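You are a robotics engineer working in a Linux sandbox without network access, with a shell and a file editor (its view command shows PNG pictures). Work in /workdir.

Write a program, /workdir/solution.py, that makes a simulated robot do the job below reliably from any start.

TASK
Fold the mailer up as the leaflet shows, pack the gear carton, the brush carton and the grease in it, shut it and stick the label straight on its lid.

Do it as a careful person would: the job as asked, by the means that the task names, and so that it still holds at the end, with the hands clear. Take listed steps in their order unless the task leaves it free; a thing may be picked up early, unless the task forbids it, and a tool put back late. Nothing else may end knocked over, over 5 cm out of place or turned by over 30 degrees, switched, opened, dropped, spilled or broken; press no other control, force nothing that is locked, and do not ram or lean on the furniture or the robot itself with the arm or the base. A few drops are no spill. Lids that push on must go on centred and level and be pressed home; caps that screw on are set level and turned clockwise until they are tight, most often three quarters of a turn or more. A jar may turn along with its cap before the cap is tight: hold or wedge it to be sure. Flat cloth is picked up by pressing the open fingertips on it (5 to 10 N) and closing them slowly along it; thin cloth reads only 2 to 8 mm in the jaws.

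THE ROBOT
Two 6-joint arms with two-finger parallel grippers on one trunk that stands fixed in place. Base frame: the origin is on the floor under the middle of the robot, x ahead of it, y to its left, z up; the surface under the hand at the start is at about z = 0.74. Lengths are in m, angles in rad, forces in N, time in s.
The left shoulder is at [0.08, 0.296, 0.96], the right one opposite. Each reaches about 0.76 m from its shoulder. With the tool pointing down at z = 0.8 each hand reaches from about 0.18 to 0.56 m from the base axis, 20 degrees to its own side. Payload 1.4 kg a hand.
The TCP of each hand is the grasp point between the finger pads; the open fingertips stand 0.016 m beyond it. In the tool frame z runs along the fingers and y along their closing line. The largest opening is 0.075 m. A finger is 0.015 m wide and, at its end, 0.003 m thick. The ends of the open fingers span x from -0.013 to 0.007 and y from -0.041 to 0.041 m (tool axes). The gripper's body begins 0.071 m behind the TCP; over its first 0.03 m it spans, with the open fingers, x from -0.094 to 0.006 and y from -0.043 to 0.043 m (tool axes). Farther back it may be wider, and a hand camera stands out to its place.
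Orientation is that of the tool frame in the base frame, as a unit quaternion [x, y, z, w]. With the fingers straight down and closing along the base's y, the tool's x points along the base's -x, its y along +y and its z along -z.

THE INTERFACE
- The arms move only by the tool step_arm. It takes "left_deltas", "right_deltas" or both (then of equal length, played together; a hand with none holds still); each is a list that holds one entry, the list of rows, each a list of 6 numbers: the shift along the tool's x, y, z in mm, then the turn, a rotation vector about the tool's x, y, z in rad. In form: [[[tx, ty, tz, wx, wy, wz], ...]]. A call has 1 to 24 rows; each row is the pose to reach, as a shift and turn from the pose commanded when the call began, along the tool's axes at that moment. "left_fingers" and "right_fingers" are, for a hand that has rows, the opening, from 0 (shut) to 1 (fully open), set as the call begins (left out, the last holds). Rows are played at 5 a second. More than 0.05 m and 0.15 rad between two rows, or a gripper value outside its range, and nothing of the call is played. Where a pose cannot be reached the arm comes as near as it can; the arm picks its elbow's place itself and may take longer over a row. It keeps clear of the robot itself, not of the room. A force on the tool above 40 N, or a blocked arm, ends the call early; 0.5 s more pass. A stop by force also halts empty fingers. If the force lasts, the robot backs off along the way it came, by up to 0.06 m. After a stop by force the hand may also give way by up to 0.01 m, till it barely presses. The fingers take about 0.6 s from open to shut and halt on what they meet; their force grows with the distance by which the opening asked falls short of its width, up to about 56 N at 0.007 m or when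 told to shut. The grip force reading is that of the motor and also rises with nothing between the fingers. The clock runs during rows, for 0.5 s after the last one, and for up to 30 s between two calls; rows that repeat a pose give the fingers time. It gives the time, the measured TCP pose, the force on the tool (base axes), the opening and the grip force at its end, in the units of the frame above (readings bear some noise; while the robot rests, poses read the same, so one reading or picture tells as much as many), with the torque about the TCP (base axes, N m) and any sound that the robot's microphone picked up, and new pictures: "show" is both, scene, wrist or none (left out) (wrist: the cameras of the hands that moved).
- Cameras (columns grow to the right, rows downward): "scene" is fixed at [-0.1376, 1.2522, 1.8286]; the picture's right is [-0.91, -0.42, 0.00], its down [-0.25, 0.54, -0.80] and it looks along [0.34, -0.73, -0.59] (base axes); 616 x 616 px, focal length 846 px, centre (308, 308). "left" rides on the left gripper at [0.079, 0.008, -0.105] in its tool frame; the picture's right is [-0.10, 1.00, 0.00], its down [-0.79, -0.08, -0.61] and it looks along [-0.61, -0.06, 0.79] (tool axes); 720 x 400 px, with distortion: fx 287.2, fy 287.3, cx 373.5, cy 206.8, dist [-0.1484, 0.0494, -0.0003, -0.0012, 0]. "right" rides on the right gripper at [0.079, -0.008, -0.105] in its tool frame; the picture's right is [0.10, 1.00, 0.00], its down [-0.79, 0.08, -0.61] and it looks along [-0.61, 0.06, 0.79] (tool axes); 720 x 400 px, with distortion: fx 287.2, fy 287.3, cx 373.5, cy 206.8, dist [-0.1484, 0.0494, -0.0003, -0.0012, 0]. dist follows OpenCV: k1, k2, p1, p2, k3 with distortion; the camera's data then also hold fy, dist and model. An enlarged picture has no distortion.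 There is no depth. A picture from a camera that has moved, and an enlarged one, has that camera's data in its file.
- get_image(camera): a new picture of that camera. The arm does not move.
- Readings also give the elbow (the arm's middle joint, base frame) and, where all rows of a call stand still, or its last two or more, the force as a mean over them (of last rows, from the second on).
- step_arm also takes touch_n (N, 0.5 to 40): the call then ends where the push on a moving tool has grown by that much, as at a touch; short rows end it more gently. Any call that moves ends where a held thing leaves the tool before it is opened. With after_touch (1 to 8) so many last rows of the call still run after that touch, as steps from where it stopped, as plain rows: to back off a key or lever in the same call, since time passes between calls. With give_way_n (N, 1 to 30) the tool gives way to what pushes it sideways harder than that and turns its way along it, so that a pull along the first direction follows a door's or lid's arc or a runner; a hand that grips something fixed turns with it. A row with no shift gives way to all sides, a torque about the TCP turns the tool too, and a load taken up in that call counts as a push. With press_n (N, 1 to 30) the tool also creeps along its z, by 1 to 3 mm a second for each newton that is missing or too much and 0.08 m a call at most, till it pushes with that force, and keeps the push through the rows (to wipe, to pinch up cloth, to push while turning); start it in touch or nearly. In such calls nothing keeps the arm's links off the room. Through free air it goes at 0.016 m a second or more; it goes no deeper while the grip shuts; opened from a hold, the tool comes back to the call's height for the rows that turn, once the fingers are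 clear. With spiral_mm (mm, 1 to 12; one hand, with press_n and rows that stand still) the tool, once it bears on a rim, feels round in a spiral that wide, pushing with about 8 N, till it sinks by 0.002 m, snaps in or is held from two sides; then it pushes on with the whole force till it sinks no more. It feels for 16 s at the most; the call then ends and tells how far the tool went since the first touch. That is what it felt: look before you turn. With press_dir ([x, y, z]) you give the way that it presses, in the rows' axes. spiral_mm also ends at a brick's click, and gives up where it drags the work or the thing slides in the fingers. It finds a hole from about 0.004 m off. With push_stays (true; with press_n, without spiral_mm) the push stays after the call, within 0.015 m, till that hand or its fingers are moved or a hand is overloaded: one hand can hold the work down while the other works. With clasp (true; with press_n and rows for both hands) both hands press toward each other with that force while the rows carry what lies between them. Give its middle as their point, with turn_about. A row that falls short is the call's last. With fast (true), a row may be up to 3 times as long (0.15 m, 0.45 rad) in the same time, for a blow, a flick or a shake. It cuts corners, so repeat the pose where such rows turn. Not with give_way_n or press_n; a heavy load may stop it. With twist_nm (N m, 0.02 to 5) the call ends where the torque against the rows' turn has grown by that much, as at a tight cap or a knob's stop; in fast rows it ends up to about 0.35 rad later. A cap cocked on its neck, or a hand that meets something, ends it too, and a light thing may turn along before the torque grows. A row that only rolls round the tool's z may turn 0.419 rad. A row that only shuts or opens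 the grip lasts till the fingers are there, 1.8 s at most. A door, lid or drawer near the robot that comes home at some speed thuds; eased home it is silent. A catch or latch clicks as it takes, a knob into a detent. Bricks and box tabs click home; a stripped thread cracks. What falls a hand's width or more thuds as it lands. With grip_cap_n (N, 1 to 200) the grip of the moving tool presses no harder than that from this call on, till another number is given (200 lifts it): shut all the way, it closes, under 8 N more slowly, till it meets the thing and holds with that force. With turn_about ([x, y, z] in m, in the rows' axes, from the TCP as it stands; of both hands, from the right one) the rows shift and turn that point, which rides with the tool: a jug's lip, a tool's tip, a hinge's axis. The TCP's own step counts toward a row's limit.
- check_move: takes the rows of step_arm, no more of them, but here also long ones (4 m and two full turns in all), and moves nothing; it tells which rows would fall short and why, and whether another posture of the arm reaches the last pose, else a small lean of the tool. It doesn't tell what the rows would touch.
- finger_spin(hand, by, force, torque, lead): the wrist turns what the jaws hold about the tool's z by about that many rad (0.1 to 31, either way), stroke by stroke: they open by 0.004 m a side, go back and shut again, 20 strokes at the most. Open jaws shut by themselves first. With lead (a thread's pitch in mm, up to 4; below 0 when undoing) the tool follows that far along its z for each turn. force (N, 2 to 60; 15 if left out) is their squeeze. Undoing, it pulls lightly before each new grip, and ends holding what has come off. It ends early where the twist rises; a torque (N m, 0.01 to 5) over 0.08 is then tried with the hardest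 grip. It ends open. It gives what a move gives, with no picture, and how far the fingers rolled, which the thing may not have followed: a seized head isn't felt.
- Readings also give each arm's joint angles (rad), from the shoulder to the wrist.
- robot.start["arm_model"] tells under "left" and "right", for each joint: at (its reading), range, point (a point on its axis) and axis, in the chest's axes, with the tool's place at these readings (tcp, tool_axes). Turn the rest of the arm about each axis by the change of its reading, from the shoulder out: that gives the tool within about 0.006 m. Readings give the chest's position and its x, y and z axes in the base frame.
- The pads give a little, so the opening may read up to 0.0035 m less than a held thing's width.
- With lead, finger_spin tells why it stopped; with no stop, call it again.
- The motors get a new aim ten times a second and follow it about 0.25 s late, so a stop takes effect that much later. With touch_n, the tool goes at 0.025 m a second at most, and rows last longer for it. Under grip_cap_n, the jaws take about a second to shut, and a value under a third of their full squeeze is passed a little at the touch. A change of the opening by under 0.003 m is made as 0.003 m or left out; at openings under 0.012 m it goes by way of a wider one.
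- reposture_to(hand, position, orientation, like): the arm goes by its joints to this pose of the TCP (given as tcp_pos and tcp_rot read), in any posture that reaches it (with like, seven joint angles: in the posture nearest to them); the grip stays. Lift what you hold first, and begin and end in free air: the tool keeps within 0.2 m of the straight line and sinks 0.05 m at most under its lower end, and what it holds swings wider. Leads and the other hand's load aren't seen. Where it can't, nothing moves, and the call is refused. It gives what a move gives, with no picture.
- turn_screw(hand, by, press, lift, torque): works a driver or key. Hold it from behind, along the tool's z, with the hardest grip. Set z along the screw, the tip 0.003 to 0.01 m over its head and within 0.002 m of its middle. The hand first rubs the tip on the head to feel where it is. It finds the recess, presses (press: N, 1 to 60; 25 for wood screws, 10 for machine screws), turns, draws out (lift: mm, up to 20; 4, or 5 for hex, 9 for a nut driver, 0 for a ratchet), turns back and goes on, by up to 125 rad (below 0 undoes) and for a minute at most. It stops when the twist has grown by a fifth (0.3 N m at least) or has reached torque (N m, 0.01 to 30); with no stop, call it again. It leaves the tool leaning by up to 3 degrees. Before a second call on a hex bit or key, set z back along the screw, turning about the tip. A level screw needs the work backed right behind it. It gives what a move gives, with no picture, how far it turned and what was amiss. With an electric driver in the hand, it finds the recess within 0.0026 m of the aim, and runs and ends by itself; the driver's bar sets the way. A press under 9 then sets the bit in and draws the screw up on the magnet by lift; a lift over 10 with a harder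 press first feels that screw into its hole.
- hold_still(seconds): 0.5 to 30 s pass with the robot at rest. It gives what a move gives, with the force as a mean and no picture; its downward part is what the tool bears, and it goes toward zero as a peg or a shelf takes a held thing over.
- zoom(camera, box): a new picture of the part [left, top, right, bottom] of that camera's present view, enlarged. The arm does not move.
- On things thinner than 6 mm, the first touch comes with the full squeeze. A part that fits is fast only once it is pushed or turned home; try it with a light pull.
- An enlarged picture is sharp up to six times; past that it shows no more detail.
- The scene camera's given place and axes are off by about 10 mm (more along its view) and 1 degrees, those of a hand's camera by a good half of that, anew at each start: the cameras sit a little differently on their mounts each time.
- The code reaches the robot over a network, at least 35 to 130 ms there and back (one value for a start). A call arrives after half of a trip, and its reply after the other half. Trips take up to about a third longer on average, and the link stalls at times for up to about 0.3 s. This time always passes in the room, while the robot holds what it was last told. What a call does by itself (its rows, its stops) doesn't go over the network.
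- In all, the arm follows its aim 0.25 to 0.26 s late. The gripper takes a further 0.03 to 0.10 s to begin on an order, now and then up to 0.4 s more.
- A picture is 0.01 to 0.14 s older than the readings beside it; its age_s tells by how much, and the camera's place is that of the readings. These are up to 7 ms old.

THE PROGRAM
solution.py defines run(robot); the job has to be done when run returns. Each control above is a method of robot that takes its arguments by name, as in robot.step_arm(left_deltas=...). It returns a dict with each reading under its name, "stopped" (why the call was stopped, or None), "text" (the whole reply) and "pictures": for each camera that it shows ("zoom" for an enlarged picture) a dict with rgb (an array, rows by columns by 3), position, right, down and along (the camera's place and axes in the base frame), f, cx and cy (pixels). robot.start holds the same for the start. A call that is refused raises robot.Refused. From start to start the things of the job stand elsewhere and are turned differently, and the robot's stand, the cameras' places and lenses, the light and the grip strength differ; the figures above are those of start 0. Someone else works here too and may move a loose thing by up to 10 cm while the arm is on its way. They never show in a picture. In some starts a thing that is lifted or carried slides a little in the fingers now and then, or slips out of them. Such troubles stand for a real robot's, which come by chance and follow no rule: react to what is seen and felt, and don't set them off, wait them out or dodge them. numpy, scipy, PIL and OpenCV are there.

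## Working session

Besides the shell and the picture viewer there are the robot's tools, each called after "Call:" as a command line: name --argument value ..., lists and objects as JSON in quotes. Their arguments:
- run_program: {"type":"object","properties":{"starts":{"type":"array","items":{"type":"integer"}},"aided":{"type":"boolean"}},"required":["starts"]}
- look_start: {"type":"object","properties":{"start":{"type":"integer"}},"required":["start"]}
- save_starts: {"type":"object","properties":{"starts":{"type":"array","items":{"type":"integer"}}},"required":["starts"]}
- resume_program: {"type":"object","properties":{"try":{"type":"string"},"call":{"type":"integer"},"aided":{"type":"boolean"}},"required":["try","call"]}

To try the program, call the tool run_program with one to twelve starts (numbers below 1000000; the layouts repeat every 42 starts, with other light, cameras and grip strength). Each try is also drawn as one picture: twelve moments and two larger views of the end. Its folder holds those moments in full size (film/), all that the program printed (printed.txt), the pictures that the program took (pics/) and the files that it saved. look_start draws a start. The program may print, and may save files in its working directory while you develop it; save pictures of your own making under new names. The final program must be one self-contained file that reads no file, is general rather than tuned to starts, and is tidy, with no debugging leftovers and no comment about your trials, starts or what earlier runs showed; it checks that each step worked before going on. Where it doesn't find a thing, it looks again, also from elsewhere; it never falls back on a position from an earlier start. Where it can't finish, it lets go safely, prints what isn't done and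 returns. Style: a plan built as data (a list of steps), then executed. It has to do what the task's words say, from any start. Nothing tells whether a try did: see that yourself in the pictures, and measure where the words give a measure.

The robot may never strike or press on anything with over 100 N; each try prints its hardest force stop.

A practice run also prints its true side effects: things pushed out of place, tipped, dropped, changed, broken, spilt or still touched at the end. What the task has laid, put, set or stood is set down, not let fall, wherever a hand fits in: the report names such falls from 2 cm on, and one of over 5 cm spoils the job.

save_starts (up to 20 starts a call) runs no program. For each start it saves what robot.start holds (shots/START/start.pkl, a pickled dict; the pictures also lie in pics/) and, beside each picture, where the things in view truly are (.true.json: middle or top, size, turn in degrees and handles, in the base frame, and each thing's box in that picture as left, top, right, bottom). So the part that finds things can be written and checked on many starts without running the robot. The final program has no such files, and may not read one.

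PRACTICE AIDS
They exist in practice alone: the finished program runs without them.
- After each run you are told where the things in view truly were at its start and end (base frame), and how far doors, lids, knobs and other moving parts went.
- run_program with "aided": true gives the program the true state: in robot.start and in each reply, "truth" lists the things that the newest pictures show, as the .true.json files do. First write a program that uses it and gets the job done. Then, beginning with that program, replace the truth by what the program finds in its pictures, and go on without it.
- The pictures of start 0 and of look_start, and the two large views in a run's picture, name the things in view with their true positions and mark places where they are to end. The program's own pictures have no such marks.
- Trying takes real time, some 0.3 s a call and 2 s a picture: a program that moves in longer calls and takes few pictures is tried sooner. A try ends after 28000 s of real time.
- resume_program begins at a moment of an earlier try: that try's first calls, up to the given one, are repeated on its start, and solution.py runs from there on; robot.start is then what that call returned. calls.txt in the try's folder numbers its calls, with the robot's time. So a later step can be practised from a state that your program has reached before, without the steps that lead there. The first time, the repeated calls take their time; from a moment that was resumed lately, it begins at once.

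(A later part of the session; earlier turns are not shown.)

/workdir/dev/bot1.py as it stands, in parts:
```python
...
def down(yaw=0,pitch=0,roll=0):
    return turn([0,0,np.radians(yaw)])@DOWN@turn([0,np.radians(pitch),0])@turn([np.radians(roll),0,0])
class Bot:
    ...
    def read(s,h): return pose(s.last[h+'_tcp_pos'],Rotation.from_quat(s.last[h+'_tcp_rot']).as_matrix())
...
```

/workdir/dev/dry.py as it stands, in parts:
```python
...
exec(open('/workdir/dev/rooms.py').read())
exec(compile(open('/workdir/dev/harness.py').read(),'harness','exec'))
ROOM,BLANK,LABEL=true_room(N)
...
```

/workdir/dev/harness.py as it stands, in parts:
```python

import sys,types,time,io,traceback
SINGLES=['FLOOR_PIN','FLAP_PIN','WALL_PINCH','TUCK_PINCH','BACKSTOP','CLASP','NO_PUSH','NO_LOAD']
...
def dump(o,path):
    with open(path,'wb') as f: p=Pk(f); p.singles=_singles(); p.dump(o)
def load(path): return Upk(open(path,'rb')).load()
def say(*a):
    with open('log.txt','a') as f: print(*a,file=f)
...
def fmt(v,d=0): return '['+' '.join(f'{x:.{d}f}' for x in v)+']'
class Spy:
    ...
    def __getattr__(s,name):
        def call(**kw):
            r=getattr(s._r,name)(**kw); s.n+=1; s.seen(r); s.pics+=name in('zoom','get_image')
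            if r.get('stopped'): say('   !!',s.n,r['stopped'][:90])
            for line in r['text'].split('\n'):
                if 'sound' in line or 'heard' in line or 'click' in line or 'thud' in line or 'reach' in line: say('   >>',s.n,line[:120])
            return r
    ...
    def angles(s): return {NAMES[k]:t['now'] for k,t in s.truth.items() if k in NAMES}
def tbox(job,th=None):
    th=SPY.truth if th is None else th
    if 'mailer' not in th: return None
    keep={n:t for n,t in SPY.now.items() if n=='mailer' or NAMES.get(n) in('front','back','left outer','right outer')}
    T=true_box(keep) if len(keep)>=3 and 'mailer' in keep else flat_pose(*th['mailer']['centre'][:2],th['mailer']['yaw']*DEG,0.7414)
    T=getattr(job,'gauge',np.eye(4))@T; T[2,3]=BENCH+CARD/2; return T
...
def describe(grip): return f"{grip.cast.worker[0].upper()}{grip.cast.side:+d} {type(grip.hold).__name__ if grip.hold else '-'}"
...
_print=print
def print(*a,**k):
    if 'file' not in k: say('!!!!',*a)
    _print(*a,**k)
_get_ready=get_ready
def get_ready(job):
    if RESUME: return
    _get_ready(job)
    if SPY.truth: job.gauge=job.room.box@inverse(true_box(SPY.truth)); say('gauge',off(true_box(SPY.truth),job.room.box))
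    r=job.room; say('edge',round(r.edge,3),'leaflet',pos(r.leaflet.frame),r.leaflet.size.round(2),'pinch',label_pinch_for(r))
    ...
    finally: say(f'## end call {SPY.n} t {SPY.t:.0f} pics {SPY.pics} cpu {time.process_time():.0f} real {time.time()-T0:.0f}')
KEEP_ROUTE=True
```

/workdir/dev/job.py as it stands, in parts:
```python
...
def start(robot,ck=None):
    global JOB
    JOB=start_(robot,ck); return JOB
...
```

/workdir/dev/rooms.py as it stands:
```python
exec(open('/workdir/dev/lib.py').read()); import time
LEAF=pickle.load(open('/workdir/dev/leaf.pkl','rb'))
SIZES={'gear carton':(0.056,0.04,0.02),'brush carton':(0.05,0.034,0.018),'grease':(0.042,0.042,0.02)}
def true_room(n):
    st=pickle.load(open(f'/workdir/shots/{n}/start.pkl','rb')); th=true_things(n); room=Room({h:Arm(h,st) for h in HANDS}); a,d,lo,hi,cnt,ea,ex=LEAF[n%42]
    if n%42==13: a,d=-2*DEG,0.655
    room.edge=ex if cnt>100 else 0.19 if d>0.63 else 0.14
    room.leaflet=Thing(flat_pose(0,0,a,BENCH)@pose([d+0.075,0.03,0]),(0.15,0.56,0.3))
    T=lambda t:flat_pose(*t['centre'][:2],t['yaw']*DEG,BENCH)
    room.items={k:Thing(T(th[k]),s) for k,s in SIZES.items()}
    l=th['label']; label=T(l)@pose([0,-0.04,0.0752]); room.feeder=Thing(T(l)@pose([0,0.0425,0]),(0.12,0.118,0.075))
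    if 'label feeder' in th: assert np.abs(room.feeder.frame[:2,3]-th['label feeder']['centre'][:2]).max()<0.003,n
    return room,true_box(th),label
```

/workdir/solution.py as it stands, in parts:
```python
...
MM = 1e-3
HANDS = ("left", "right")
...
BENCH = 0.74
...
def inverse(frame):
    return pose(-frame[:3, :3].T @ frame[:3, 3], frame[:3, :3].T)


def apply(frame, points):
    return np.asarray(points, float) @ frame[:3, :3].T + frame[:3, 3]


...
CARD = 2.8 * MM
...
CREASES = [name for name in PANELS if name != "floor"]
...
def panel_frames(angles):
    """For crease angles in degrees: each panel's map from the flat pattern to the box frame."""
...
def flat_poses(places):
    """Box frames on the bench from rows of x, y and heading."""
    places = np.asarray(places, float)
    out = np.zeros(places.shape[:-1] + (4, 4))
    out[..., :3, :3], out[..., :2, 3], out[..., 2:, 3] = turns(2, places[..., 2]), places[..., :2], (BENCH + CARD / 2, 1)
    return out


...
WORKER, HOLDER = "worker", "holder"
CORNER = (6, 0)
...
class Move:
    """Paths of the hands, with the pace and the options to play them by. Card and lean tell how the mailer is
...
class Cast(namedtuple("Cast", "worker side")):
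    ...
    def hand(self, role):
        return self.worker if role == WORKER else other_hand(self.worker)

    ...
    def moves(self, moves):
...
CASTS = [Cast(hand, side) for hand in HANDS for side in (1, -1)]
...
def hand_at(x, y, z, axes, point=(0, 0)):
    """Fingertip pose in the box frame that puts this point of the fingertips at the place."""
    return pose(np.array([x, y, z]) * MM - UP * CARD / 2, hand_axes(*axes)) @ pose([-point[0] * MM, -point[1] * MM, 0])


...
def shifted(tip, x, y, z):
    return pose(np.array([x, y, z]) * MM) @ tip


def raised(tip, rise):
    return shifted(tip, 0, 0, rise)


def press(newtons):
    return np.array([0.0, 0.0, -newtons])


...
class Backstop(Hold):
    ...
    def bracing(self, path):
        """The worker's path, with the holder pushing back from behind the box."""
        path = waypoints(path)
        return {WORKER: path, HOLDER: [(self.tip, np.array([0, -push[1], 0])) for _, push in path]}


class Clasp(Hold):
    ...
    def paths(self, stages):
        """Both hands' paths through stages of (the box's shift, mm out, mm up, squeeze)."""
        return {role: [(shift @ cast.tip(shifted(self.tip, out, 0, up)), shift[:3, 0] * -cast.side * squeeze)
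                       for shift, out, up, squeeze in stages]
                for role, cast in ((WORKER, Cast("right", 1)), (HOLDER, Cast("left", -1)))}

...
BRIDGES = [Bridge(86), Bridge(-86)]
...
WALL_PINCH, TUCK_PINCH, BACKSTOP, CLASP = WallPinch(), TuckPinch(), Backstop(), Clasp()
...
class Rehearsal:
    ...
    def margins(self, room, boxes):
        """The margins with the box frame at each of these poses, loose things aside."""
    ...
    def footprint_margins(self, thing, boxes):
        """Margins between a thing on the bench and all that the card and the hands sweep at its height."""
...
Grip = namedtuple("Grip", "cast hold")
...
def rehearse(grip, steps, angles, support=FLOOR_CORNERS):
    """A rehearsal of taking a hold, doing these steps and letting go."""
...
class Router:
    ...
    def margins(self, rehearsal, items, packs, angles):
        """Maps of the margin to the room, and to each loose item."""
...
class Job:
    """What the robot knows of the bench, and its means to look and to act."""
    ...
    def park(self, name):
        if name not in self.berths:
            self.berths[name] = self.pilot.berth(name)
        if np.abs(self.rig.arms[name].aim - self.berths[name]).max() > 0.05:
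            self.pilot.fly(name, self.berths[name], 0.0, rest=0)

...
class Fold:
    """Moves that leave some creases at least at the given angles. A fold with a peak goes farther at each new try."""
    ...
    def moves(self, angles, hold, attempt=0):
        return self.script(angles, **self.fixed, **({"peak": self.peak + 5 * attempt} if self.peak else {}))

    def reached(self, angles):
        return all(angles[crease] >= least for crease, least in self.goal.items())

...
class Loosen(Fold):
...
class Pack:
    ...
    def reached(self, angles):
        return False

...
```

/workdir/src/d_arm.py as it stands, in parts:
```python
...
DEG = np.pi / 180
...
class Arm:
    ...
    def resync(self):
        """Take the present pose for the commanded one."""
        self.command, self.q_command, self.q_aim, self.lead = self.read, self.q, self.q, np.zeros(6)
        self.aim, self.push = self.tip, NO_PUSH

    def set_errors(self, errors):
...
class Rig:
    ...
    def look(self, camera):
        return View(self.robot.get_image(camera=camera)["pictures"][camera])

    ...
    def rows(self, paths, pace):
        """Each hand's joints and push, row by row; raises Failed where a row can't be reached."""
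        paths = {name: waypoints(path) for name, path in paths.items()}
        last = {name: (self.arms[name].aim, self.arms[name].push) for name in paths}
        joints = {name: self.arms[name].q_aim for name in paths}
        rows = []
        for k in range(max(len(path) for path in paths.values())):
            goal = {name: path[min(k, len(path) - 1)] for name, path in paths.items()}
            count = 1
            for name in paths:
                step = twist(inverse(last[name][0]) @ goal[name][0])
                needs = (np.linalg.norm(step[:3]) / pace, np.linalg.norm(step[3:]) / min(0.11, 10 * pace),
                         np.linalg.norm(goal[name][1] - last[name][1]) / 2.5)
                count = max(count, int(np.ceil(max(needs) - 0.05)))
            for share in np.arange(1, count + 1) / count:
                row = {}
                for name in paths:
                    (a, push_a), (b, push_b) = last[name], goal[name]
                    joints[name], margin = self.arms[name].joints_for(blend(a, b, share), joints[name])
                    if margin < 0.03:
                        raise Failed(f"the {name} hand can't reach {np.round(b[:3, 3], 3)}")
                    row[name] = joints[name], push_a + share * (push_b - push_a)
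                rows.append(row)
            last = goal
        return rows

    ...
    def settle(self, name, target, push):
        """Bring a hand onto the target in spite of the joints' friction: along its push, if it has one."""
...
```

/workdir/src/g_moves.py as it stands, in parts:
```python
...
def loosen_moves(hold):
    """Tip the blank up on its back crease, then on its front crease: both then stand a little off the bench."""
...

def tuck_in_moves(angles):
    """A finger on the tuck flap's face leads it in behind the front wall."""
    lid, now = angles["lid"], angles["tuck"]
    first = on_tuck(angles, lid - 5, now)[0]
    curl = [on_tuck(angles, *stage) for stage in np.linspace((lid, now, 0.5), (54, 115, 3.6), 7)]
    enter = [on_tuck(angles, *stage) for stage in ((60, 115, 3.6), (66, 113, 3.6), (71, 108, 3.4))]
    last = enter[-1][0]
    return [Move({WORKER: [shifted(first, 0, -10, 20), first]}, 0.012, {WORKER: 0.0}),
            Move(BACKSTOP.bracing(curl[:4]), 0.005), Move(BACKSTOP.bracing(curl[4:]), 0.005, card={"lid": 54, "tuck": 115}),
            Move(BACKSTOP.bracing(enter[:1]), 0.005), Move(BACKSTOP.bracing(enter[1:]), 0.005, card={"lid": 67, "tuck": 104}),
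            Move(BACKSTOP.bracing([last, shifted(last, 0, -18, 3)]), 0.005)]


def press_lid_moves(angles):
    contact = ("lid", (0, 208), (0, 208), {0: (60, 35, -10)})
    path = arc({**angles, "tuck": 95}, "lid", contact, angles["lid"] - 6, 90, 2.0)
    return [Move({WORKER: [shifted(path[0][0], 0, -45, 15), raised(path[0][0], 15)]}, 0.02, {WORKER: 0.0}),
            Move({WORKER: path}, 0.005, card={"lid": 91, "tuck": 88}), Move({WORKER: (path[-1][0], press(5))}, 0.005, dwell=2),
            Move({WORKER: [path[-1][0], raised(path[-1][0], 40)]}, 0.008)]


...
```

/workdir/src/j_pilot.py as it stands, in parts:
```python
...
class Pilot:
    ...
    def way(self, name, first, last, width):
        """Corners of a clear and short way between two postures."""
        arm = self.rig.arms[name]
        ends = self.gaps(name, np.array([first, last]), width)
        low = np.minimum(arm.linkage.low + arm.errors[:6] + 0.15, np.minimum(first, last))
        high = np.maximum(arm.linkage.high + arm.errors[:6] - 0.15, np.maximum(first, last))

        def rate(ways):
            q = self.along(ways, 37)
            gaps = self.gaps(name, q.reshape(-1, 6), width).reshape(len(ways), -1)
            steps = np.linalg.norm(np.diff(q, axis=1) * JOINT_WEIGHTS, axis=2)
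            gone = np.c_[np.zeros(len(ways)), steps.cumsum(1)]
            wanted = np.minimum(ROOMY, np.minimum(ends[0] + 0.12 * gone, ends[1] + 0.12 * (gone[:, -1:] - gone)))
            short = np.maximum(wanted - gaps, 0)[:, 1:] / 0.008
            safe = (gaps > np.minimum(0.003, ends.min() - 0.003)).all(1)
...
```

```bash
cd /workdir; python3 - <<'EOF'
import re
def sub(f,a,b):
    s=open(f).read(); assert s.count(a)==1,(f,a,s.count(a)); open(f,'w').write(s.replace(a,b))
sub('src/j_pilot.py','''        low = np.minimum(arm.linkage.low + arm.errors[:6] + 0.15, np.minimum(first, last))
        high = np.maximum(arm.linkage.high + arm.errors[:6] - 0.15, np.maximum(first, last))
''','''        low = np.min([arm.linkage.low + arm.errors[:6] + [0.15, 0.15, 0.65, 0.15, 0.35, 0.15], first, last], 0)
        high = np.max([arm.linkage.high + arm.errors[:6] - [0.15, 0.15, 0.15, 0.15, 0.35, 0.15], first, last], 0)
''')
sub('src/d_arm.py','''        """Each hand's joints and push, row by row; raises Failed where a row can't be reached."""''',
'''        """Each hand's joints and push, row by row, with a pause at sharp corners, which the arms would cut."""''')
sub('src/d_arm.py','''        rows = []
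        for k in range(max(len(path) for path in paths.values())):''','''        rows, speeds = [], {name: np.zeros(3) for name in paths}
        for k in range(max(len(path) for path in paths.values())):''')
sub('src/d_arm.py','''            for share in np.arange(1, count + 1) / count:''','''            before, speeds = speeds, {name: (goal[name][0] - last[name][0])[:3, 3] / count for name in paths}
            if any(np.linalg.norm(old) > 0.011 and old @ new < 0.7 * np.linalg.norm(old) * np.linalg.norm(new)
                   for old, new in zip(before.values(), speeds.values())):
                rows.append(rows[-1])
            for share in np.arange(1, count + 1) / count:''')
sub('dev/harness.py','''    _get_ready(job)
''','''    key=hashlib.md5(np.array(SPY.start['pictures']['scene']['position']).tobytes()).hexdigest()[:8]+'.pkl' if CACHE else ''
    if CACHE and os.path.exists('/workdir/dev/cache/'+key):
        old=load('/workdir/dev/cache/'+key)
        for h,a in job.rig.arms.items(): a.mount=old.rig.arms[h].mount; a.set_errors(old.rig.arms[h].errors); a.resync()
        job.survey.__dict__.update({**old.survey.__dict__,'arms':job.rig.arms}); job.room.__dict__.update({**old.room.__dict__,'arms':job.rig.arms})
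        job.pilot.ceiling=BENCH+0.06
        for h in HANDS: job.park(h)
        job.pilot.ceiling=BENCH; job.look('scene')
    else:
        _get_ready(job)
        if CACHE: rp=job.rig.reply; job.rig.reply=None; dump(job,'cache_'+key); job.rig.reply=rp
''')
sub('dev/harness.py',"import sys,types,time,io,traceback","import sys,types,time,io,traceback,hashlib")
sub('dev/harness.py',"KEEP_ROUTE=True","KEEP_ROUTE=True; CACHE=False; REAL_LIMIT=1e9; SETBACKS=[99]")
sub('dev/harness.py',"            r=getattr(s._r,name)(**kw);","            if time.time()-T0>REAL_LIMIT: raise KeyboardInterrupt\n            r=getattr(s._r,name)(**kw);")
sub('dev/harness.py',"    if 'file' not in k: say('!!!!',*a)\n    _print(*a,**k)","    if 'file' in k: return _print(*a,**k)\n    say('!!!!',*a); _print(str(a[0])[:120]); SETBACKS[0]-=1\n    if SETBACKS[0]<=0: raise KeyboardInterrupt")
EOF
cat > dev/build.sh <<'EOF'
#!/bin/bash
# usage: dev/build.sh ['python settings'] [file]
cd /workdir; for f in runs/*/cache_*.pkl; do [ -f $f ] && mv $f dev/cache/${f##*cache_}; done
cat src/*.py dev/truth.py dev/harness.py $2 > solution.py; echo "$1" >> solution.py; python3 -m py_compile solution.py
EOF
rm -f dev/cache/*
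cat > dev/e3.py <<'EOF'

def bridge_experiment(job):
    room=job.room; rng=np.random.default_rng(int(room.box[0,3]*1e5))
    def margin(g):
        r=rehearse(g,[Loosen({})],room.angles); return min([r.margins(room,room.box[None])[0]]+[r.footprint_margins(t,room.box[None])[0] for t in room.items.values()])
    grips=sorted([Grip(c,h) for c in CASTS for h in BRIDGES],key=margin,reverse=True); grip=grips[0]; ok=margin(grip)>0
    if not ok:
        grip=max(grips,key=lambda g:rehearse(g,[],room.angles).margins(room,room.box[None])[0])
    cast,hold=grip; name=cast.hand(HOLDER); arm=job.rig.arms[name]; say(describe(grip),hold.tip[0,3],'tilt ok',ok)
    global log_verify
    def play(*m): job.play(cast.moves(list(m)))
    def local(): return cast.tip(inverse(room.box)@arm.tip)
    def corner(): return (apply(local(),[0.006,0,0])-apply(hold.tip,[0.006,0,0]))*1e3+[0.8,0,0.5]
    Job.verify=lambda j,n,m,t,p:m.exact and j.rig.settle(n,t,p)
    for force in rng.permutation([10,16,24,35]):
        job.rig.look('scene'); room.box=tbox(job); down=raised(hold.tip,1.5)
        play(Move({HOLDER:[raised(down,40),raised(down,8)]},fingers={HOLDER:0.046},grip_cap_n=200))
        prof=[]
        for dx in (-5,-4,-3,-2,-1,0,1,2):
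            at=shifted(down,dx,0,0)
            play(Move({HOLDER:[raised(at,3),raised(at,3),at,(at,press(4))]},0.005,rest=2)); prof.append((dx,*corner()))
            play(Move({HOLDER:[at,raised(at,3)]},0.005,rest=0))
        say('profile',' '.join(f'{p[1]:.1f}:{p[3]:.1f}' for p in prof))
        best=min(prof,key=lambda p:p[3]); at=shifted(down,best[0],0,0)
        play(Move({HOLDER:[raised(at,3),raised(at,3),at,(at,press(4))]},0.005,rest=2)); c0=corner()
        play(Move({HOLDER:(at,press(5))},fingers={HOLDER:0.0},grip_cap_n=int(force),rest=8))
        text=f'force {force} at {fmt(c0,1)} -> {fmt(corner(),1)} w {arm.width*1e3:.1f} gf {job.rig.reply[name+"_gripper_force"]:.0f}'
        if arm.width>0.02:
            h=copy(hold); h.tip=shifted(hold.tip,corner()[0]-0.8,0,0); play(Move({HOLDER:h.tip}))
            try:
                for m in (loosen_moves(h) if ok else [Move({HOLDER:[raised(h.tip,12),h.tip]},0.005)]):
                    m.options['carrying']=True; m.dwell=0; play(m); text+=f' {arm.width*1e3:.1f}'
            except Failed as e: text+=' LOST'
        say(text); play(Move({HOLDER:local()},fingers={HOLDER:0.046},grip_cap_n=200,rest=2),Move({HOLDER:raised(local(),20)},0.01))
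        room.angles={n:0.0 for n in CREASES}
_ready2=get_ready
def get_ready(job):
    _ready2(job)
    if not RESUME: bridge_experiment(job); raise KeyboardInterrupt
EOF
python3 - <<'EOF'
s=open('/workdir/src/g_moves.py').read()
a=s.index('def tuck_in_moves'); b=s.index('def press_lid_moves')
new='''def tuck_in_moves(angles, width=32):
    """Astride the flap's crease, one finger curls the flap in behind the front wall and the other takes the lid down."""
    axes = (82, 48, -20)

    def astride_crease(lid, tuck, curl=0.0, lower=0.0):
        frames = panel_frames({**angles, "lid": lid, "tuck": tuck})
        face, top = frames["tuck"], frames["lid"]
        spots = apply(face, [(0, y * MM, -CARD / 2) for y in np.arange(244, 258, 0.5)]) / MM + [0, 0, 1.4]
        tips = [hand_at(*spot, axes, (CORNER[0], width / 2)) for spot in spots]
        gaps = [-apply(inverse(top) @ tip, np.array([CORNER[0], -width / 2, 0]) * MM)[2] - CARD / 2 for tip in tips]
        push = curl * (face[:3, 2] - face[:3, 1] * max(0.0, np.cos(tuck * DEG))) + lower * top[:3, 2]
        return tips[np.abs(gaps).argmin()], push

    lid, now = angles["lid"], angles["tuck"]
    first = astride_crease(lid - 5, now)[0]
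    curl = [astride_crease(*stage) for stage in np.linspace((lid, now, 0.5, 0), (54, 112, 3.6, 0), 7)]
    enter = [astride_crease(*stage) for stage in ((60, 112, 3.6, 1), (66, 110, 3.6, 1.5), (74, 103, 3.2, 2))]
    last = enter[-1][0]
    return [Move({WORKER: [shifted(first, 0, -10, 20), first]}, 0.012, {WORKER: width * MM}),
            Move(BACKSTOP.bracing(curl[:4]), 0.005), Move(BACKSTOP.bracing(curl[4:]), 0.005, card={"lid": 54, "tuck": 112}),
            Move(BACKSTOP.bracing(enter[:1]), 0.005), Move(BACKSTOP.bracing(enter[1:2]), 0.005),
            Move(BACKSTOP.bracing(enter[2:]), 0.005, card={"lid": 72, "tuck": 100}),
            Move(BACKSTOP.bracing([last, shifted(last, 0, -8, 8), shifted(last, 0, -14, 45)]), 0.007)]


'''
open('/workdir/src/g_moves.py','w').write(s[:a]+new+s[b:])
EOF
cat > dev/t42.py <<'EOF'
exec(open('/workdir/dev/rooms.py').read())
ang={n:90.0 for n in CREASES}; ang.update(lid=41,tuck=63)
for m in tuck_in_moves(ang):
    for tip,push in m.paths[WORKER]: print((apply(tip,[0.006,0.016,0])*1e3).round(),(apply(tip,[0.006,-0.016,0])*1e3).round(),push.round(1))
room,_,_=true_room(0)
for cast in CASTS:
    r=rehearse(Grip(cast,BACKSTOP),[Fold(tuck_in_moves,{})],ang)
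    print(cast,[ (r.margins(room,flat_poses([(x,0.01,(yaw-90)*DEG) for x in (0.33,0.36,0.39,0.42,0.45)]))*1e3).round().clip(-1).astype(int).tolist() for yaw in (-10,0,10)])
EOF
python3 dev/t42.py
```

```text
[  0. -51. 163.] [  4. -21. 174.] [0. 0. 0.]
[  0. -41. 143.] [  4. -11. 154.] [0. 0. 0.]
[  0. -47. 134.] [  4. -17. 145.] [ 0.   0.3 -0.4]
[  0. -46. 127.] [  4. -17. 138.] [ 0.   0.7 -0.8]
[  0. -46. 120.] [  4. -16. 131.] [ 0.   1.1 -1.1]
[  0. -44. 114.] [  4. -15. 125.] [ 0.   1.5 -1.4]
[  0. -43. 108.] [  4. -13. 119.] [ 0.   2.1 -1.5]
[  0. -42. 103.] [  4. -12. 114.] [ 0.   2.8 -1.3]
[  0. -40.  97.] [  4. -10. 108.] [ 0.   3.5 -0.9]
[  0. -43.  89.] [  4. -13. 100.] [ 0.   3.1 -1.4]
[  0. -47.  81.] [  4. -17.  92.] [ 0.   3.  -1.6]
[  0. -51.  69.] [  4. -22.  79.] [ 0.   2.6 -2.1]
[  0. -51.  69.] [  4. -22.  79.] [0. 0. 0.]
[  0. -59.  77.] [  4. -30.  87.] [0. 0. 0.]
[  0. -65. 114.] [  4. -36. 124.] [0. 0. 0.]
Cast(worker='left', side=1) [[-1, -1, -1, -1, -1], [-1, -1, -1, -1, -1], [-1, -1, -1, -1, -1]]
Cast(worker='left', side=-1) [[37, 60, 49, 39, 33], [47, 58, 47, 41, 35], [37, 55, 36, 6, -1]]
Cast(worker='right', side=1) [[37, 53, 35, 7, -1], [47, 63, 62, 55, 34], [37, 64, 63, 63, 63]]
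Cast(worker='right', side=-1) [[-1, -1, -1, -1, -1], [-1, -1, -1, -1, -1], [-1, -1, -1, -1, -1]]
```

```bash
cd /workdir; sed -i 's/(54, 112, 3.6, 0), 7)/(54, 112, 3.9, 0), 7)/; s/((60, 112, 3.6, 1), (66, 110, 3.6, 1.5), (74, 103, 3.2, 2))/((60, 112, 3.9, 1), (66, 110, 3.8, 1.5), (74, 103, 3.2, 2))/' src/g_moves.py; ls runs/059_start0/ck*; dev/build.sh "CACHE=True; CK='/workdir/runs/059_start0/ck_842.pkl'; SETBACKS=[1]; REAL_LIMIT=700" dev/e3.py
```

```text
runs/059_start0/ck_192.pkl
runs/059_start0/ck_219.pkl
runs/059_start0/ck_314.pkl
runs/059_start0/ck_353.pkl
runs/059_start0/ck_396.pkl
runs/059_start0/ck_460.pkl
runs/059_start0/ck_64.pkl
runs/059_start0/ck_670.pkl
runs/059_start0/ck_747.pkl
runs/059_start0/ck_797.pkl
runs/059_start0/ck_830.pkl
runs/059_start0/ck_842.pkl
```

Call:
run_program --starts '[0,1,2,3,4,5,6,8,9,10,12,25]' --aided true

```text
start 0: the program ran to its end; ended at 317 s after 166 calls; force stops 0; side effects: none; picture: runs/060_start0/film.png
truly, at the start (base frame, m): mailer middle [0.377, 0.004, 0.741], turned -104.0 degrees; gear carton middle [0.301, 0.287, 0.75], turned -97.0 degrees; mailer inside top [0.381, 0.003, 0.743], turned -104.0 degrees; brush carton middle [0.638, 0.302, 0.749], turned 142.0 degrees; grease middle [0.419, 0.329, 0.75], turned 54.0 degrees; label middle [0.46, -0.302, 0.815], turned -61.0 degrees; mailer right outer wall middle [0.347, -0.114, 0.741], turned to -0.0 degrees (shut 90.0, open 0.0); mailer right front ear middle [0.267, -0.086, 0.741], turned to -0.0 degrees (shut 90.0, open 0.0); mailer right wall top middle [0.339, -0.146, 0.741], turned to 0.0 degrees (shut 90.0, open 0.0); mailer right inner wall middle [0.331, -0.177, 0.741], turned to 0.0 degrees (shut 90.0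, open 0.0); mailer left front ear middle [0.323, 0.136, 0.741], turned to -0.0 degrees (shut 90.0, open 0.0); mailer right back ear middle [0.43, -0.127, 0.741], turned to 0.0 degrees (shut 90.0, open 0.0); mailer front wall middle [0.294, 0.025, 0.741], turned to 0.0 degrees (shut 90.0, open 0.0); mailer left inner wall middle [0.423, 0.185, 0.741], turned to 0.0 degrees (shut 90.0, open 0.0); mailer left wall top middle [0.415, 0.155, 0.741], turned to 0.0 degrees (shut 90.0, open 0.0); mailer back wall middle [0.46, -0.017, 0.741], turned to -0.0 degrees (shut 90.0, open 0.0)
truly, at the end (base frame, m): mailer middle [0.366, -0.01, 0.741], turned -105.0 degrees; gear carton middle [0.301, 0.287, 0.75], turned -97.0 degrees; mailer inside top [0.37, -0.011, 0.743], turned -105.0 degrees; brush carton middle [0.638, 0.302, 0.749], turned 142.0 degrees; grease middle [0.419, 0.329, 0.75], turned 54.0 degrees; label middle [0.46, -0.302, 0.815], turned -61.0 degrees; mailer right outer wall middle [0.335, -0.128, 0.742], turned to 0.1 degrees (shut 90.0, open 0.0); mailer right wall top middle [0.326, -0.159, 0.742], turned to -0.0 degrees (shut 90.0, open 0.0); mailer right back ear middle [0.418, -0.142, 0.742], turned to 0.5 degrees (shut 90.0, open 0.0); mailer right front ear middle [0.255, -0.099, 0.742], turned to 0.4 degrees (shut 90.0, open 0.0); mailer right inner wall middle [0.318, -0.19, 0.742], turned to -0.0 degrees (shut 90.0, open 0.0); mailer back wall middle [0.449, -0.032, 0.741], turned to -0.0 degrees (shut 90.0, open 0.0); mailer front wall middle [0.284, 0.012, 0.742], turned to 0.0 degrees (shut 90.0, open 0.0); mailer right lid wing middle [0.504, -0.153, 0.742], turned to 0.4 degrees (shut 90.0, open 0.0); mailer lid middle [0.53, -0.053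, 0.742], turned to 0.1 degrees (shut 90.0, open 0.0); mailer left outer wall middle [0.398, 0.109, 0.742], turned to 0.5 degrees (shut 90.0, open 0.0)
truly, parts that move: mailer right outer wall turns from 90 (shut) to 0 (open) degrees: -0 at the start, -0 to 0.5 on the way, 0.1 at the end; mailer right front ear turns from 90 (shut) to 0 (open) degrees: -0 at the start, -0 to 0.4 on the way, 0.4 at the end; mailer right wall top turns from 90 (shut) to 0 (open) degrees: 0 at the start, 0 to 0 on the way, -0 at the end; mailer right inner wall turns from 90 (shut) to 0 (open) degrees: 0 at the start, 0 to 0 on the way, -0 at the end; mailer left front ear turns from 90 (shut) to 0 (open) degrees: -0 at the start, -0 to -0 on the way, -0 at the end; mailer right back ear turns from 90 (shut) to 0 (open) degrees: 0 at the start, 0 to 0.5 on the way, 0.5 at the end; mailer front wall turns from 90 (shut) to 0 (open) degrees: 0 at the start, 0 to 0 on the way, 0 at the end; mailer left inner wall turns from 90 (shut) to 0 (open) degrees: 0 at the start, 0 to 0 on the way, 0 at the end

start 1: the program ran to its end; ended at 325 s after 170 calls; force stops 0; side effects: none; picture: runs/060_start1/film.png
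truly, at the start (base frame, m): mailer middle [0.366, -0.053, 0.741], turned -121.0 degrees; gear carton middle [0.502, 0.267, 0.75], turned 29.0 degrees; mailer inside top [0.37, -0.055, 0.743], turned -121.0 degrees; brush carton middle [0.294, 0.13, 0.749], turned -148.0 degrees; grease middle [0.346, 0.217, 0.75], turned -118.0 degrees; label middle [0.562, -0.386, 0.815], turned -77.0 degrees; mailer left front ear middle [0.353, 0.089, 0.741], turned to -0.0 degrees (shut 90.0, open 0.0); mailer left inner wall middle [0.462, 0.108, 0.741], turned to 0.0 degrees (shut 90.0, open 0.0); mailer left wall top middle [0.445, 0.08, 0.741], turned to 0.0 degrees (shut 90.0, open 0.0); mailer left outer wall middle [0.429, 0.053, 0.741], turned to -0.0 degrees (shut 90.0, open 0.0); mailer right outer wall middle [0.304, -0.158, 0.741], turned to -0.0 degrees (shut 90.0, open 0.0); mailer right front ear middle [0.235, -0.108, 0.741], turned to -0.0 degrees (shut 90.0, open 0.0); mailer right wall top middle [0.287, -0.186, 0.741], turned to 0.0 degrees (shut 90.0, open 0.0); mailer front wall middle [0.293, -0.009, 0.741], turned to 0.0 degrees (shut 90.0, open 0.0); mailer right back ear middle [0.38, -0.194, 0.741], turned to 0.0 degrees (shut 90.0, open 0.0); mailer right inner wall middle [0.271, -0.213, 0.741], turned to 0.0 degrees (shut 90.0, open 0.0)
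truly, at the end (base frame, m): mailer middle [0.35, -0.069, 0.741], turned -120.0 degrees; gear carton middle [0.502, 0.267, 0.75], turned 29.0 degrees; mailer inside top [0.353, -0.071, 0.743], turned -120.0 degrees; brush carton middle [0.294, 0.13, 0.749], turned -148.0 degrees; grease middle [0.346, 0.217, 0.75], turned -118.0 degrees; label middle [0.562, -0.386, 0.815], turned -77.0 degrees; mailer right outer wall middle [0.289, -0.175, 0.741], turned to 0.0 degrees (shut 90.0, open 0.0); mailer right wall top middle [0.273, -0.203, 0.742], turned to 0.0 degrees (shut 90.0, open 0.0); mailer right back ear middle [0.366, -0.211, 0.742], turned to 0.4 degrees (shut 90.0, open 0.0); mailer right front ear middle [0.22, -0.127, 0.742], turned to 0.5 degrees (shut 90.0, open 0.0); mailer right inner wall middle [0.257, -0.231, 0.742], turned to 0.0 degrees (shut 90.0, open 0.0); mailer back wall middle [0.424, -0.112, 0.741], turned to -0.0 degrees (shut 90.0, open 0.0); mailer front wall middle [0.276, -0.027, 0.742], turned to 0.1 degrees (shut 90.0, open 0.0); mailer right lid wing middle [0.446, -0.244, 0.742], turned to 0.4 degrees (shut 90.0, open 0.0); mailer lid middle [0.497, -0.154, 0.742], turned to 0.1 degrees (shut 90.0, open 0.0); mailer left outer wall middle [0.411, 0.037, 0.742], turned to 0.4 degrees (shut 90.0, open 0.0)
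truly, parts that move: mailer left front ear turns from 90 (shut) to 0 (open) degrees: -0 at the start, -0 to -0 on the way, -0 at the end; mailer left inner wall turns from 90 (shut) to 0 (open) degrees: 0 at the start, 0 to 0 on the way, 0 at the end; mailer left wall top turns from 90 (shut) to 0 (open) degrees: 0 at the start, 0 to 0 on the way, 0 at the end; mailer left outer wall turns from 90 (shut) to 0 (open) degrees: -0 at the start, -0 to 0.8 on the way, 0.4 at the end; mailer right outer wall turns from 90 (shut) to 0 (open) degrees: -0 at the start, -0 to 0.6 on the way, 0 at the end; mailer right front ear turns from 90 (shut) to 0 (open) degrees: -0 at the start, -0 to 0.5 on the way, 0.5 at the end; mailer right wall top turns from 90 (shut) to 0 (open) degrees: 0 at the start, 0 to 0 on the way, 0 at the end; mailer front wall turns from 90 (shut) to 0 (open) degrees: 0 at the start, 0 to 0.1 on the way, 0.1 at the end

start 2: the program ran to its end; ended at 312 s after 165 calls; force stops 0; side effects: none; picture: runs/060_start2/film.png
truly, at the start (base frame, m): mailer middle [0.354, -0.139, 0.741], turned -124.0 degrees; gear carton middle [0.276, 0.179, 0.75], turned -32.0 degrees; mailer inside top [0.357, -0.141, 0.743], turned -124.0 degrees; brush carton middle [0.432, 0.213, 0.749], turned -96.0 degrees; grease middle [0.376, 0.137, 0.75], turned 58.0 degrees; label middle [0.272, -0.469, 0.815], turned -101.0 degrees; mailer right outer wall middle [0.285, -0.24, 0.741], turned to -0.0 degrees (shut 90.0, open 0.0); mailer right back ear middle [0.36, -0.281, 0.741], turned to 0.0 degrees (shut 90.0, open 0.0); mailer right wall top middle [0.267, -0.267, 0.741], turned to 0.0 degrees (shut 90.0, open 0.0); mailer left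 front ear middle [0.348, 0.004, 0.741], turned to -0.0 degrees (shut 90.0, open 0.0); mailer back wall middle [0.425, -0.186, 0.741], turned to -0.0 degrees (shut 90.0, open 0.0); mailer right inner wall middle [0.25, -0.294, 0.741], turned to 0.0 degrees (shut 90.0, open 0.0); mailer right front ear middle [0.22, -0.187, 0.741], turned to -0.0 degrees (shut 90.0, open 0.0); mailer front wall middle [0.283, -0.091, 0.741], turned to 0.0 degrees (shut 90.0, open 0.0); mailer right lid wing middle [0.438, -0.319, 0.741], turned to 0.0 degrees (shut 90.0, open 0.0); mailer lid middle [0.494, -0.233, 0.741], turned to -0.0 degrees (shut 90.0, open 0.0)
truly, at the end (base frame, m): mailer middle [0.341, -0.143, 0.742], turned -121.0 degrees; gear carton middle [0.276, 0.179, 0.75], turned -32.0 degrees; mailer inside top [0.345, -0.145, 0.743], turned -121.0 degrees; brush carton middle [0.432, 0.213, 0.749], turned -96.0 degrees; grease middle [0.376, 0.137, 0.75], turned 58.0 degrees; label middle [0.272, -0.469, 0.815], turned -101.0 degrees; mailer left outer wall middle [0.405, -0.038, 0.742], turned to -0.0 degrees (shut 90.0, open 0.0); mailer left wall top middle [0.422, -0.011, 0.742], turned to 0.0 degrees (shut 90.0, open 0.0); mailer left back ear middle [0.473, -0.089, 0.742], turned to 0.1 degrees (shut 90.0, open 0.0); mailer left front ear middle [0.329, -0.001, 0.742], turned to 0.1 degrees (shut 90.0, open 0.0); mailer back wall middle [0.414, -0.188, 0.742], turned to 0.0 degrees (shut 90.0, open 0.0); mailer left inner wall middle [0.438, 0.016, 0.742], turned to 0.1 degrees (shut 90.0, open 0.0); mailer front wall middle [0.268, -0.099, 0.742], turned to 0.1 degrees (shut 90.0, open 0.0); mailer left lid wing middle [0.54, -0.144, 0.742], turned to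 0.3 degrees (shut 90.0, open 0.0); mailer lid middle [0.486, -0.231, 0.742], turned to 0.4 degrees (shut 90.0, open 0.0); mailer right outer wall middle [0.277, -0.248, 0.742], turned to 0.1 degrees (shut 90.0, open 0.0)
truly, parts that move: mailer right outer wall turns from 90 (shut) to 0 (open) degrees: -0 at the start, -0.1 to 0.1 on the way, 0.1 at the end; mailer right back ear turns from 90 (shut) to 0 (open) degrees: 0 at the start, 0 to 0 on the way, 0 at the end; mailer right wall top turns from 90 (shut) to 0 (open) degrees: 0 at the start, 0 to 0 on the way, 0 at the end; mailer left front ear turns from 90 (shut) to 0 (open) degrees: -0 at the start, -0.1 to 0.2 on the way, 0.1 at the end; mailer back wall turns from 90 (shut) to 0 (open) degrees: -0 at the start, -0.2 to 4.2 on the way, 0 at the end; mailer right inner wall turns from 90 (shut) to 0 (open) degrees: 0 at the start, 0 to 0 on the way, 0 at the end; mailer right front ear turns from 90 (shut) to 0 (open) degrees: -0 at the start, -0 to -0 on the way, -0 at the end; mailer front wall turns from 90 (shut) to 0 (open) degrees: 0 at the start, 0 to 0.2 on the way, 0.1 at the end

start 3: the program ran to its end; ended at 296 s after 163 calls; force stops 0; side effects: none; picture: runs/060_start3/film.png
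truly, at the start (base frame, m): mailer middle [0.406, -0.04, 0.741], turned 87.0 degrees; gear carton middle [0.536, 0.182, 0.75], turned -96.0 degrees; mailer inside top [0.402, -0.04, 0.743], turned 87.0 degrees; brush carton middle [0.283, 0.215, 0.749], turned -91.0 degrees; grease middle [0.363, 0.317, 0.75], turned -102.0 degrees; label middle [0.446, -0.388, 0.815], turned -53.0 degrees; mailer back wall middle [0.321, -0.035, 0.741], turned to -0.0 degrees (shut 90.0, open 0.0); mailer left back ear middle [0.315, -0.15, 0.741], turned to 0.0 degrees (shut 90.0, open 0.0); mailer lid middle [0.237, -0.03, 0.741], turned to -0.0 degrees (shut 90.0, open 0.0); mailer left lid wing middle [0.23, -0.133, 0.741], turned to 0.0 degrees (shut 90.0, open 0.0); mailer left outer wall middle [0.399, -0.162, 0.741], turned to -0.0 degrees (shut 90.0, open 0.0); mailer left wall top middle [0.397, -0.195, 0.741], turned to 0.0 degrees (shut 90.0, open 0.0); mailer right back ear middle [0.329, 0.08, 0.741], turned to 0.0 degrees (shut 90.0, open 0.0); mailer left inner wall middle [0.395, -0.226, 0.741], turned to 0.0 degrees (shut 90.0, open 0.0); mailer tuck flap middle [0.157, -0.026, 0.741], turned to -0.0 degrees (shut 90.0, open 0.0); mailer right lid wing middle [0.242, 0.073, 0.741], turned to 0.0 degrees (shut 90.0, open 0.0)
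truly, at the end (base frame, m): mailer middle [0.404, -0.03, 0.742], turned 87.0 degrees; gear carton middle [0.536, 0.182, 0.75], turned -96.0 degrees; mailer inside top [0.4, -0.03, 0.743], turned 87.0 degrees; brush carton middle [0.283, 0.215, 0.749], turned -91.0 degrees; grease middle [0.363, 0.317, 0.75], turned -102.0 degrees; label middle [0.446, -0.388, 0.815], turned -53.0 degrees; mailer right outer wall middle [0.411, 0.092, 0.742], turned to 0.2 degrees (shut 90.0, open 0.0); mailer right wall top middle [0.413, 0.125, 0.742], turned to -0.0 degrees (shut 90.0, open 0.0); mailer right back ear middle [0.326, 0.09, 0.742], turned to 0.4 degrees (shut 90.0, open 0.0); mailer right front ear middle [0.494, 0.08, 0.742], turned to 0.3 degrees (shut 90.0, open 0.0); mailer right inner wall middle [0.414, 0.156, 0.742], turned to -0.0 degrees (shut 90.0, open 0.0); mailer back wall middle [0.318, -0.025, 0.742], turned to 0.0 degrees (shut 90.0, open 0.0); mailer front wall middle [0.489, -0.035, 0.742], turned to 0.1 degrees (shut 90.0, open 0.0); mailer right lid wing middle [0.24, 0.083, 0.742], turned to 0.4 degrees (shut 90.0, open 0.0); mailer lid middle [0.235, -0.02, 0.742], turned to -0.0 degrees (shut 90.0, open 0.0); mailer left outer wall middle [0.397, -0.152, 0.742], turned to 0.5 degrees (shut 90.0, open 0.0)
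truly, parts that move: mailer back wall turns from 90 (shut) to 0 (open) degrees: -0 at the start, -0 to 0.4 on the way, 0 at the end; mailer left back ear turns from 90 (shut) to 0 (open) degrees: 0 at the start, 0 to 0 on the way, 0 at the end; mailer lid turns from 90 (shut) to 0 (open) degrees: -0 at the start, -0.1 to -0 on the way, -0 at the end; mailer left lid wing turns from 90 (shut) to 0 (open) degrees: 0 at the start, 0 to 0 on the way, 0 at the end; mailer left outer wall turns from 90 (shut) to 0 (open) degrees: -0 at the start, -0 to 0.5 on the way, 0.5 at the end; mailer left wall top turns from 90 (shut) to 0 (open) degrees: 0 at the start, 0 to 0 on the way, 0 at the end; mailer right back ear turns from 90 (shut) to 0 (open) degrees: 0 at the start, 0 to 0.4 on the way, 0.4 at the end; mailer left inner wall turns from 90 (shut) to 0 (open) degrees: 0 at the start, 0 to 0 on the way, 0 at the end

start 4: the program ran to its end; ended at 292 s after 162 calls; force stops 0; side effects: none; picture: runs/060_start4/film.png
truly, at the start (base frame, m): mailer middle [0.416, 0.016, 0.741], turned -72.0 degrees; gear carton middle [0.557, 0.276, 0.75], turned 141.0 degrees; mailer inside top [0.42, 0.017, 0.743], turned -72.0 degrees; brush carton middle [0.581, 0.367, 0.749], turned -48.0 degrees; grease middle [0.452, 0.273, 0.75], turned 166.0 degrees; label middle [0.575, -0.308, 0.815], turned -72.0 degrees; mailer front wall middle [0.335, -0.011, 0.741], turned to 0.0 degrees (shut 90.0, open 0.0); mailer right front ear middle [0.372, -0.12, 0.741], turned to -0.0 degrees (shut 90.0, open 0.0); mailer left front ear middle [0.301, 0.099, 0.741], turned to -0.0 degrees (shut 90.0, open 0.0); mailer right outer wall middle [0.455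, -0.101, 0.741], turned to -0.0 degrees (shut 90.0, open 0.0); mailer right wall top middle [0.465, -0.132, 0.741], turned to 0.0 degrees (shut 90.0, open 0.0); mailer left outer wall middle [0.378, 0.132, 0.741], turned to -0.0 degrees (shut 90.0, open 0.0); mailer right inner wall middle [0.475, -0.162, 0.741], turned to 0.0 degrees (shut 90.0, open 0.0); mailer left wall top middle [0.368, 0.163, 0.741], turned to 0.0 degrees (shut 90.0, open 0.0); mailer back wall middle [0.498, 0.042, 0.741], turned to -0.0 degrees (shut 90.0, open 0.0); mailer right back ear middle [0.532, -0.067, 0.741], turned to 0.0 degrees (shut 90.0, open 0.0)
truly, at the end (base frame, m): mailer middle [0.414, 0.006, 0.741], turned -71.0 degrees; gear carton middle [0.557, 0.276, 0.75], turned 141.0 degrees; mailer inside top [0.418, 0.007, 0.743], turned -71.0 degrees; brush carton middle [0.581, 0.367, 0.749], turned -48.0 degrees; grease middle [0.452, 0.273, 0.75], turned 166.0 degrees; label middle [0.575, -0.308, 0.815], turned -72.0 degrees; mailer left outer wall middle [0.376, 0.122, 0.742], turned to 0.0 degrees (shut 90.0, open 0.0); mailer left wall top middle [0.365, 0.153, 0.742], turned to -0.0 degrees (shut 90.0, open 0.0); mailer left front ear middle [0.298, 0.088, 0.742], turned to 0.0 degrees (shut 90.0, open 0.0); mailer left back ear middle [0.458, 0.141, 0.742], turned to 0.0 degrees (shut 90.0, open 0.0); mailer left inner wall middle [0.355, 0.183, 0.742], turned to -0.0 degrees (shut 90.0, open 0.0); mailer front wall middle [0.334, -0.021, 0.742], turned to 0.1 degrees (shut 90.0, open 0.0); mailer back wall middle [0.496, 0.033, 0.741], turned to -0.0 degrees (shut 90.0, open 0.0); mailer left lid wing middle [0.543, 0.158, 0.742], turned to 0.0 degrees (shut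 90.0, open 0.0); mailer lid middle [0.575, 0.06, 0.742], turned to 0.1 degrees (shut 90.0, open 0.0); mailer right outer wall middle [0.453, -0.11, 0.742], turned to 0.4 degrees (shut 90.0, open 0.0)
truly, parts that move: mailer front wall turns from 90 (shut) to 0 (open) degrees: 0 at the start, 0 to 0.1 on the way, 0.1 at the end; mailer right front ear turns from 90 (shut) to 0 (open) degrees: -0 at the start, -0 to -0 on the way, -0 at the end; mailer left front ear turns from 90 (shut) to 0 (open) degrees: -0 at the start, -0 to -0 on the way, 0 at the end; mailer right outer wall turns from 90 (shut) to 0 (open) degrees: -0 at the start, -0 to 0.7 on the way, 0.4 at the end; mailer right wall top turns from 90 (shut) to 0 (open) degrees: 0 at the start, 0 to 0 on the way, 0 at the end; mailer left outer wall turns from 90 (shut) to 0 (open) degrees: -0 at the start, -0 to -0 on the way, 0 at the end; mailer right inner wall turns from 90 (shut) to 0 (open) degrees: 0 at the start, 0 to 0 on the way, 0 at the end; mailer left wall top turns from 90 (shut) to 0 (open) degrees: 0 at the start, 0 to 0 on the way, -0 at the end

start 5: the program ran to its end; ended at 299 s after 165 calls; force stops 0; side effects: none; picture: runs/060_start5/film.png
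truly, at the start (base frame, m): mailer middle [0.382, 0.046, 0.741], turned -105.0 degrees; gear carton middle [0.514, 0.321, 0.75], turned -114.0 degrees; mailer inside top [0.386, 0.045, 0.743], turned -105.0 degrees; brush carton middle [0.27, 0.199, 0.749], turned -119.0 degrees; grease middle [0.575, 0.216, 0.75], turned 85.0 degrees; label middle [0.358, -0.338, 0.815], turned -75.0 degrees; mailer left front ear middle [0.331, 0.179, 0.741], turned to -0.0 degrees (shut 90.0, open 0.0); mailer right front ear middle [0.27, -0.042, 0.741], turned to -0.0 degrees (shut 90.0, open 0.0); mailer right wall top middle [0.341, -0.103, 0.741], turned to 0.0 degrees (shut 90.0, open 0.0); mailer right outer wall middle [0.349, -0.072, 0.741], turned to -0.0 degrees (shut 90.0, open 0.0); mailer right inner wall middle [0.332, -0.134, 0.741], turned to 0.0 degrees (shut 90.0, open 0.0); mailer left wall top middle [0.423, 0.195, 0.741], turned to 0.0 degrees (shut 90.0, open 0.0); mailer left inner wall middle [0.432, 0.226, 0.741], turned to 0.0 degrees (shut 90.0, open 0.0); mailer left outer wall middle [0.415, 0.164, 0.741], turned to -0.0 degrees (shut 90.0, open 0.0); mailer front wall middle [0.3, 0.068, 0.741], turned to 0.0 degrees (shut 90.0, open 0.0); mailer right back ear middle [0.432, -0.087, 0.741], turned to 0.0 degrees (shut 90.0, open 0.0)
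truly, at the end (base frame, m): mailer middle [0.377, 0.04, 0.741], turned -104.0 degrees; gear carton middle [0.514, 0.321, 0.75], turned -114.0 degrees; mailer inside top [0.381, 0.039, 0.743], turned -104.0 degrees; brush carton middle [0.27, 0.199, 0.749], turned -119.0 degrees; grease middle [0.575, 0.216, 0.75], turned 85.0 degrees; label middle [0.358, -0.338, 0.815], turned -75.0 degrees; mailer left outer wall middle [0.406, 0.159, 0.742], turned to 0.1 degrees (shut 90.0, open 0.0); mailer left wall top middle [0.414, 0.19, 0.742], turned to -0.0 degrees (shut 90.0, open 0.0); mailer left front ear middle [0.323, 0.171, 0.742], turned to 0.2 degrees (shut 90.0, open 0.0); mailer left back ear middle [0.486, 0.131, 0.742], turned to 0.2 degrees (shut 90.0, open 0.0); mailer left inner wall middle [0.421, 0.221, 0.742], turned to -0.0 degrees (shut 90.0, open 0.0); mailer front wall middle [0.295, 0.06, 0.742], turned to 0.2 degrees (shut 90.0, open 0.0); mailer back wall middle [0.461, 0.019, 0.742], turned to 0.0 degrees (shut 90.0, open 0.0); mailer left lid wing middle [0.567, 0.1, 0.742], turned to 0.2 degrees (shut 90.0, open 0.0); mailer lid middle [0.542, 0.0, 0.742], turned to -0.0 degrees (shut 90.0, open 0.0); mailer right outer wall middle [0.348, -0.079, 0.742], turned to 0.4 degrees (shut 90.0, open 0.0)
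truly, parts that move: mailer left front ear turns from 90 (shut) to 0 (open) degrees: -0 at the start, -0 to 0.2 on the way, 0.2 at the end; mailer right front ear turns from 90 (shut) to 0 (open) degrees: -0 at the start, -0 to -0 on the way, -0 at the end; mailer right wall top turns from 90 (shut) to 0 (open) degrees: 0 at the start, 0 to 0 on the way, 0 at the end; mailer right outer wall turns from 90 (shut) to 0 (open) degrees: -0 at the start, -0 to 0.9 on the way, 0.4 at the end; mailer right inner wall turns from 90 (shut) to 0 (open) degrees: 0 at the start, 0 to 0 on the way, 0 at the end; mailer left wall top turns from 90 (shut) to 0 (open) degrees: 0 at the start, 0 to 0 on the way, -0 at the end; mailer left inner wall turns from 90 (shut) to 0 (open) degrees: 0 at the start, 0 to 0 on the way, -0 at the end; mailer left outer wall turns from 90 (shut) to 0 (open) degrees: -0 at the start, -0 to 0.3 on the way, 0.1 at the end

start 6: the program ran to its end; ended at 310 s after 167 calls; force stops 0; side effects: none; picture: runs/060_start6/film.png
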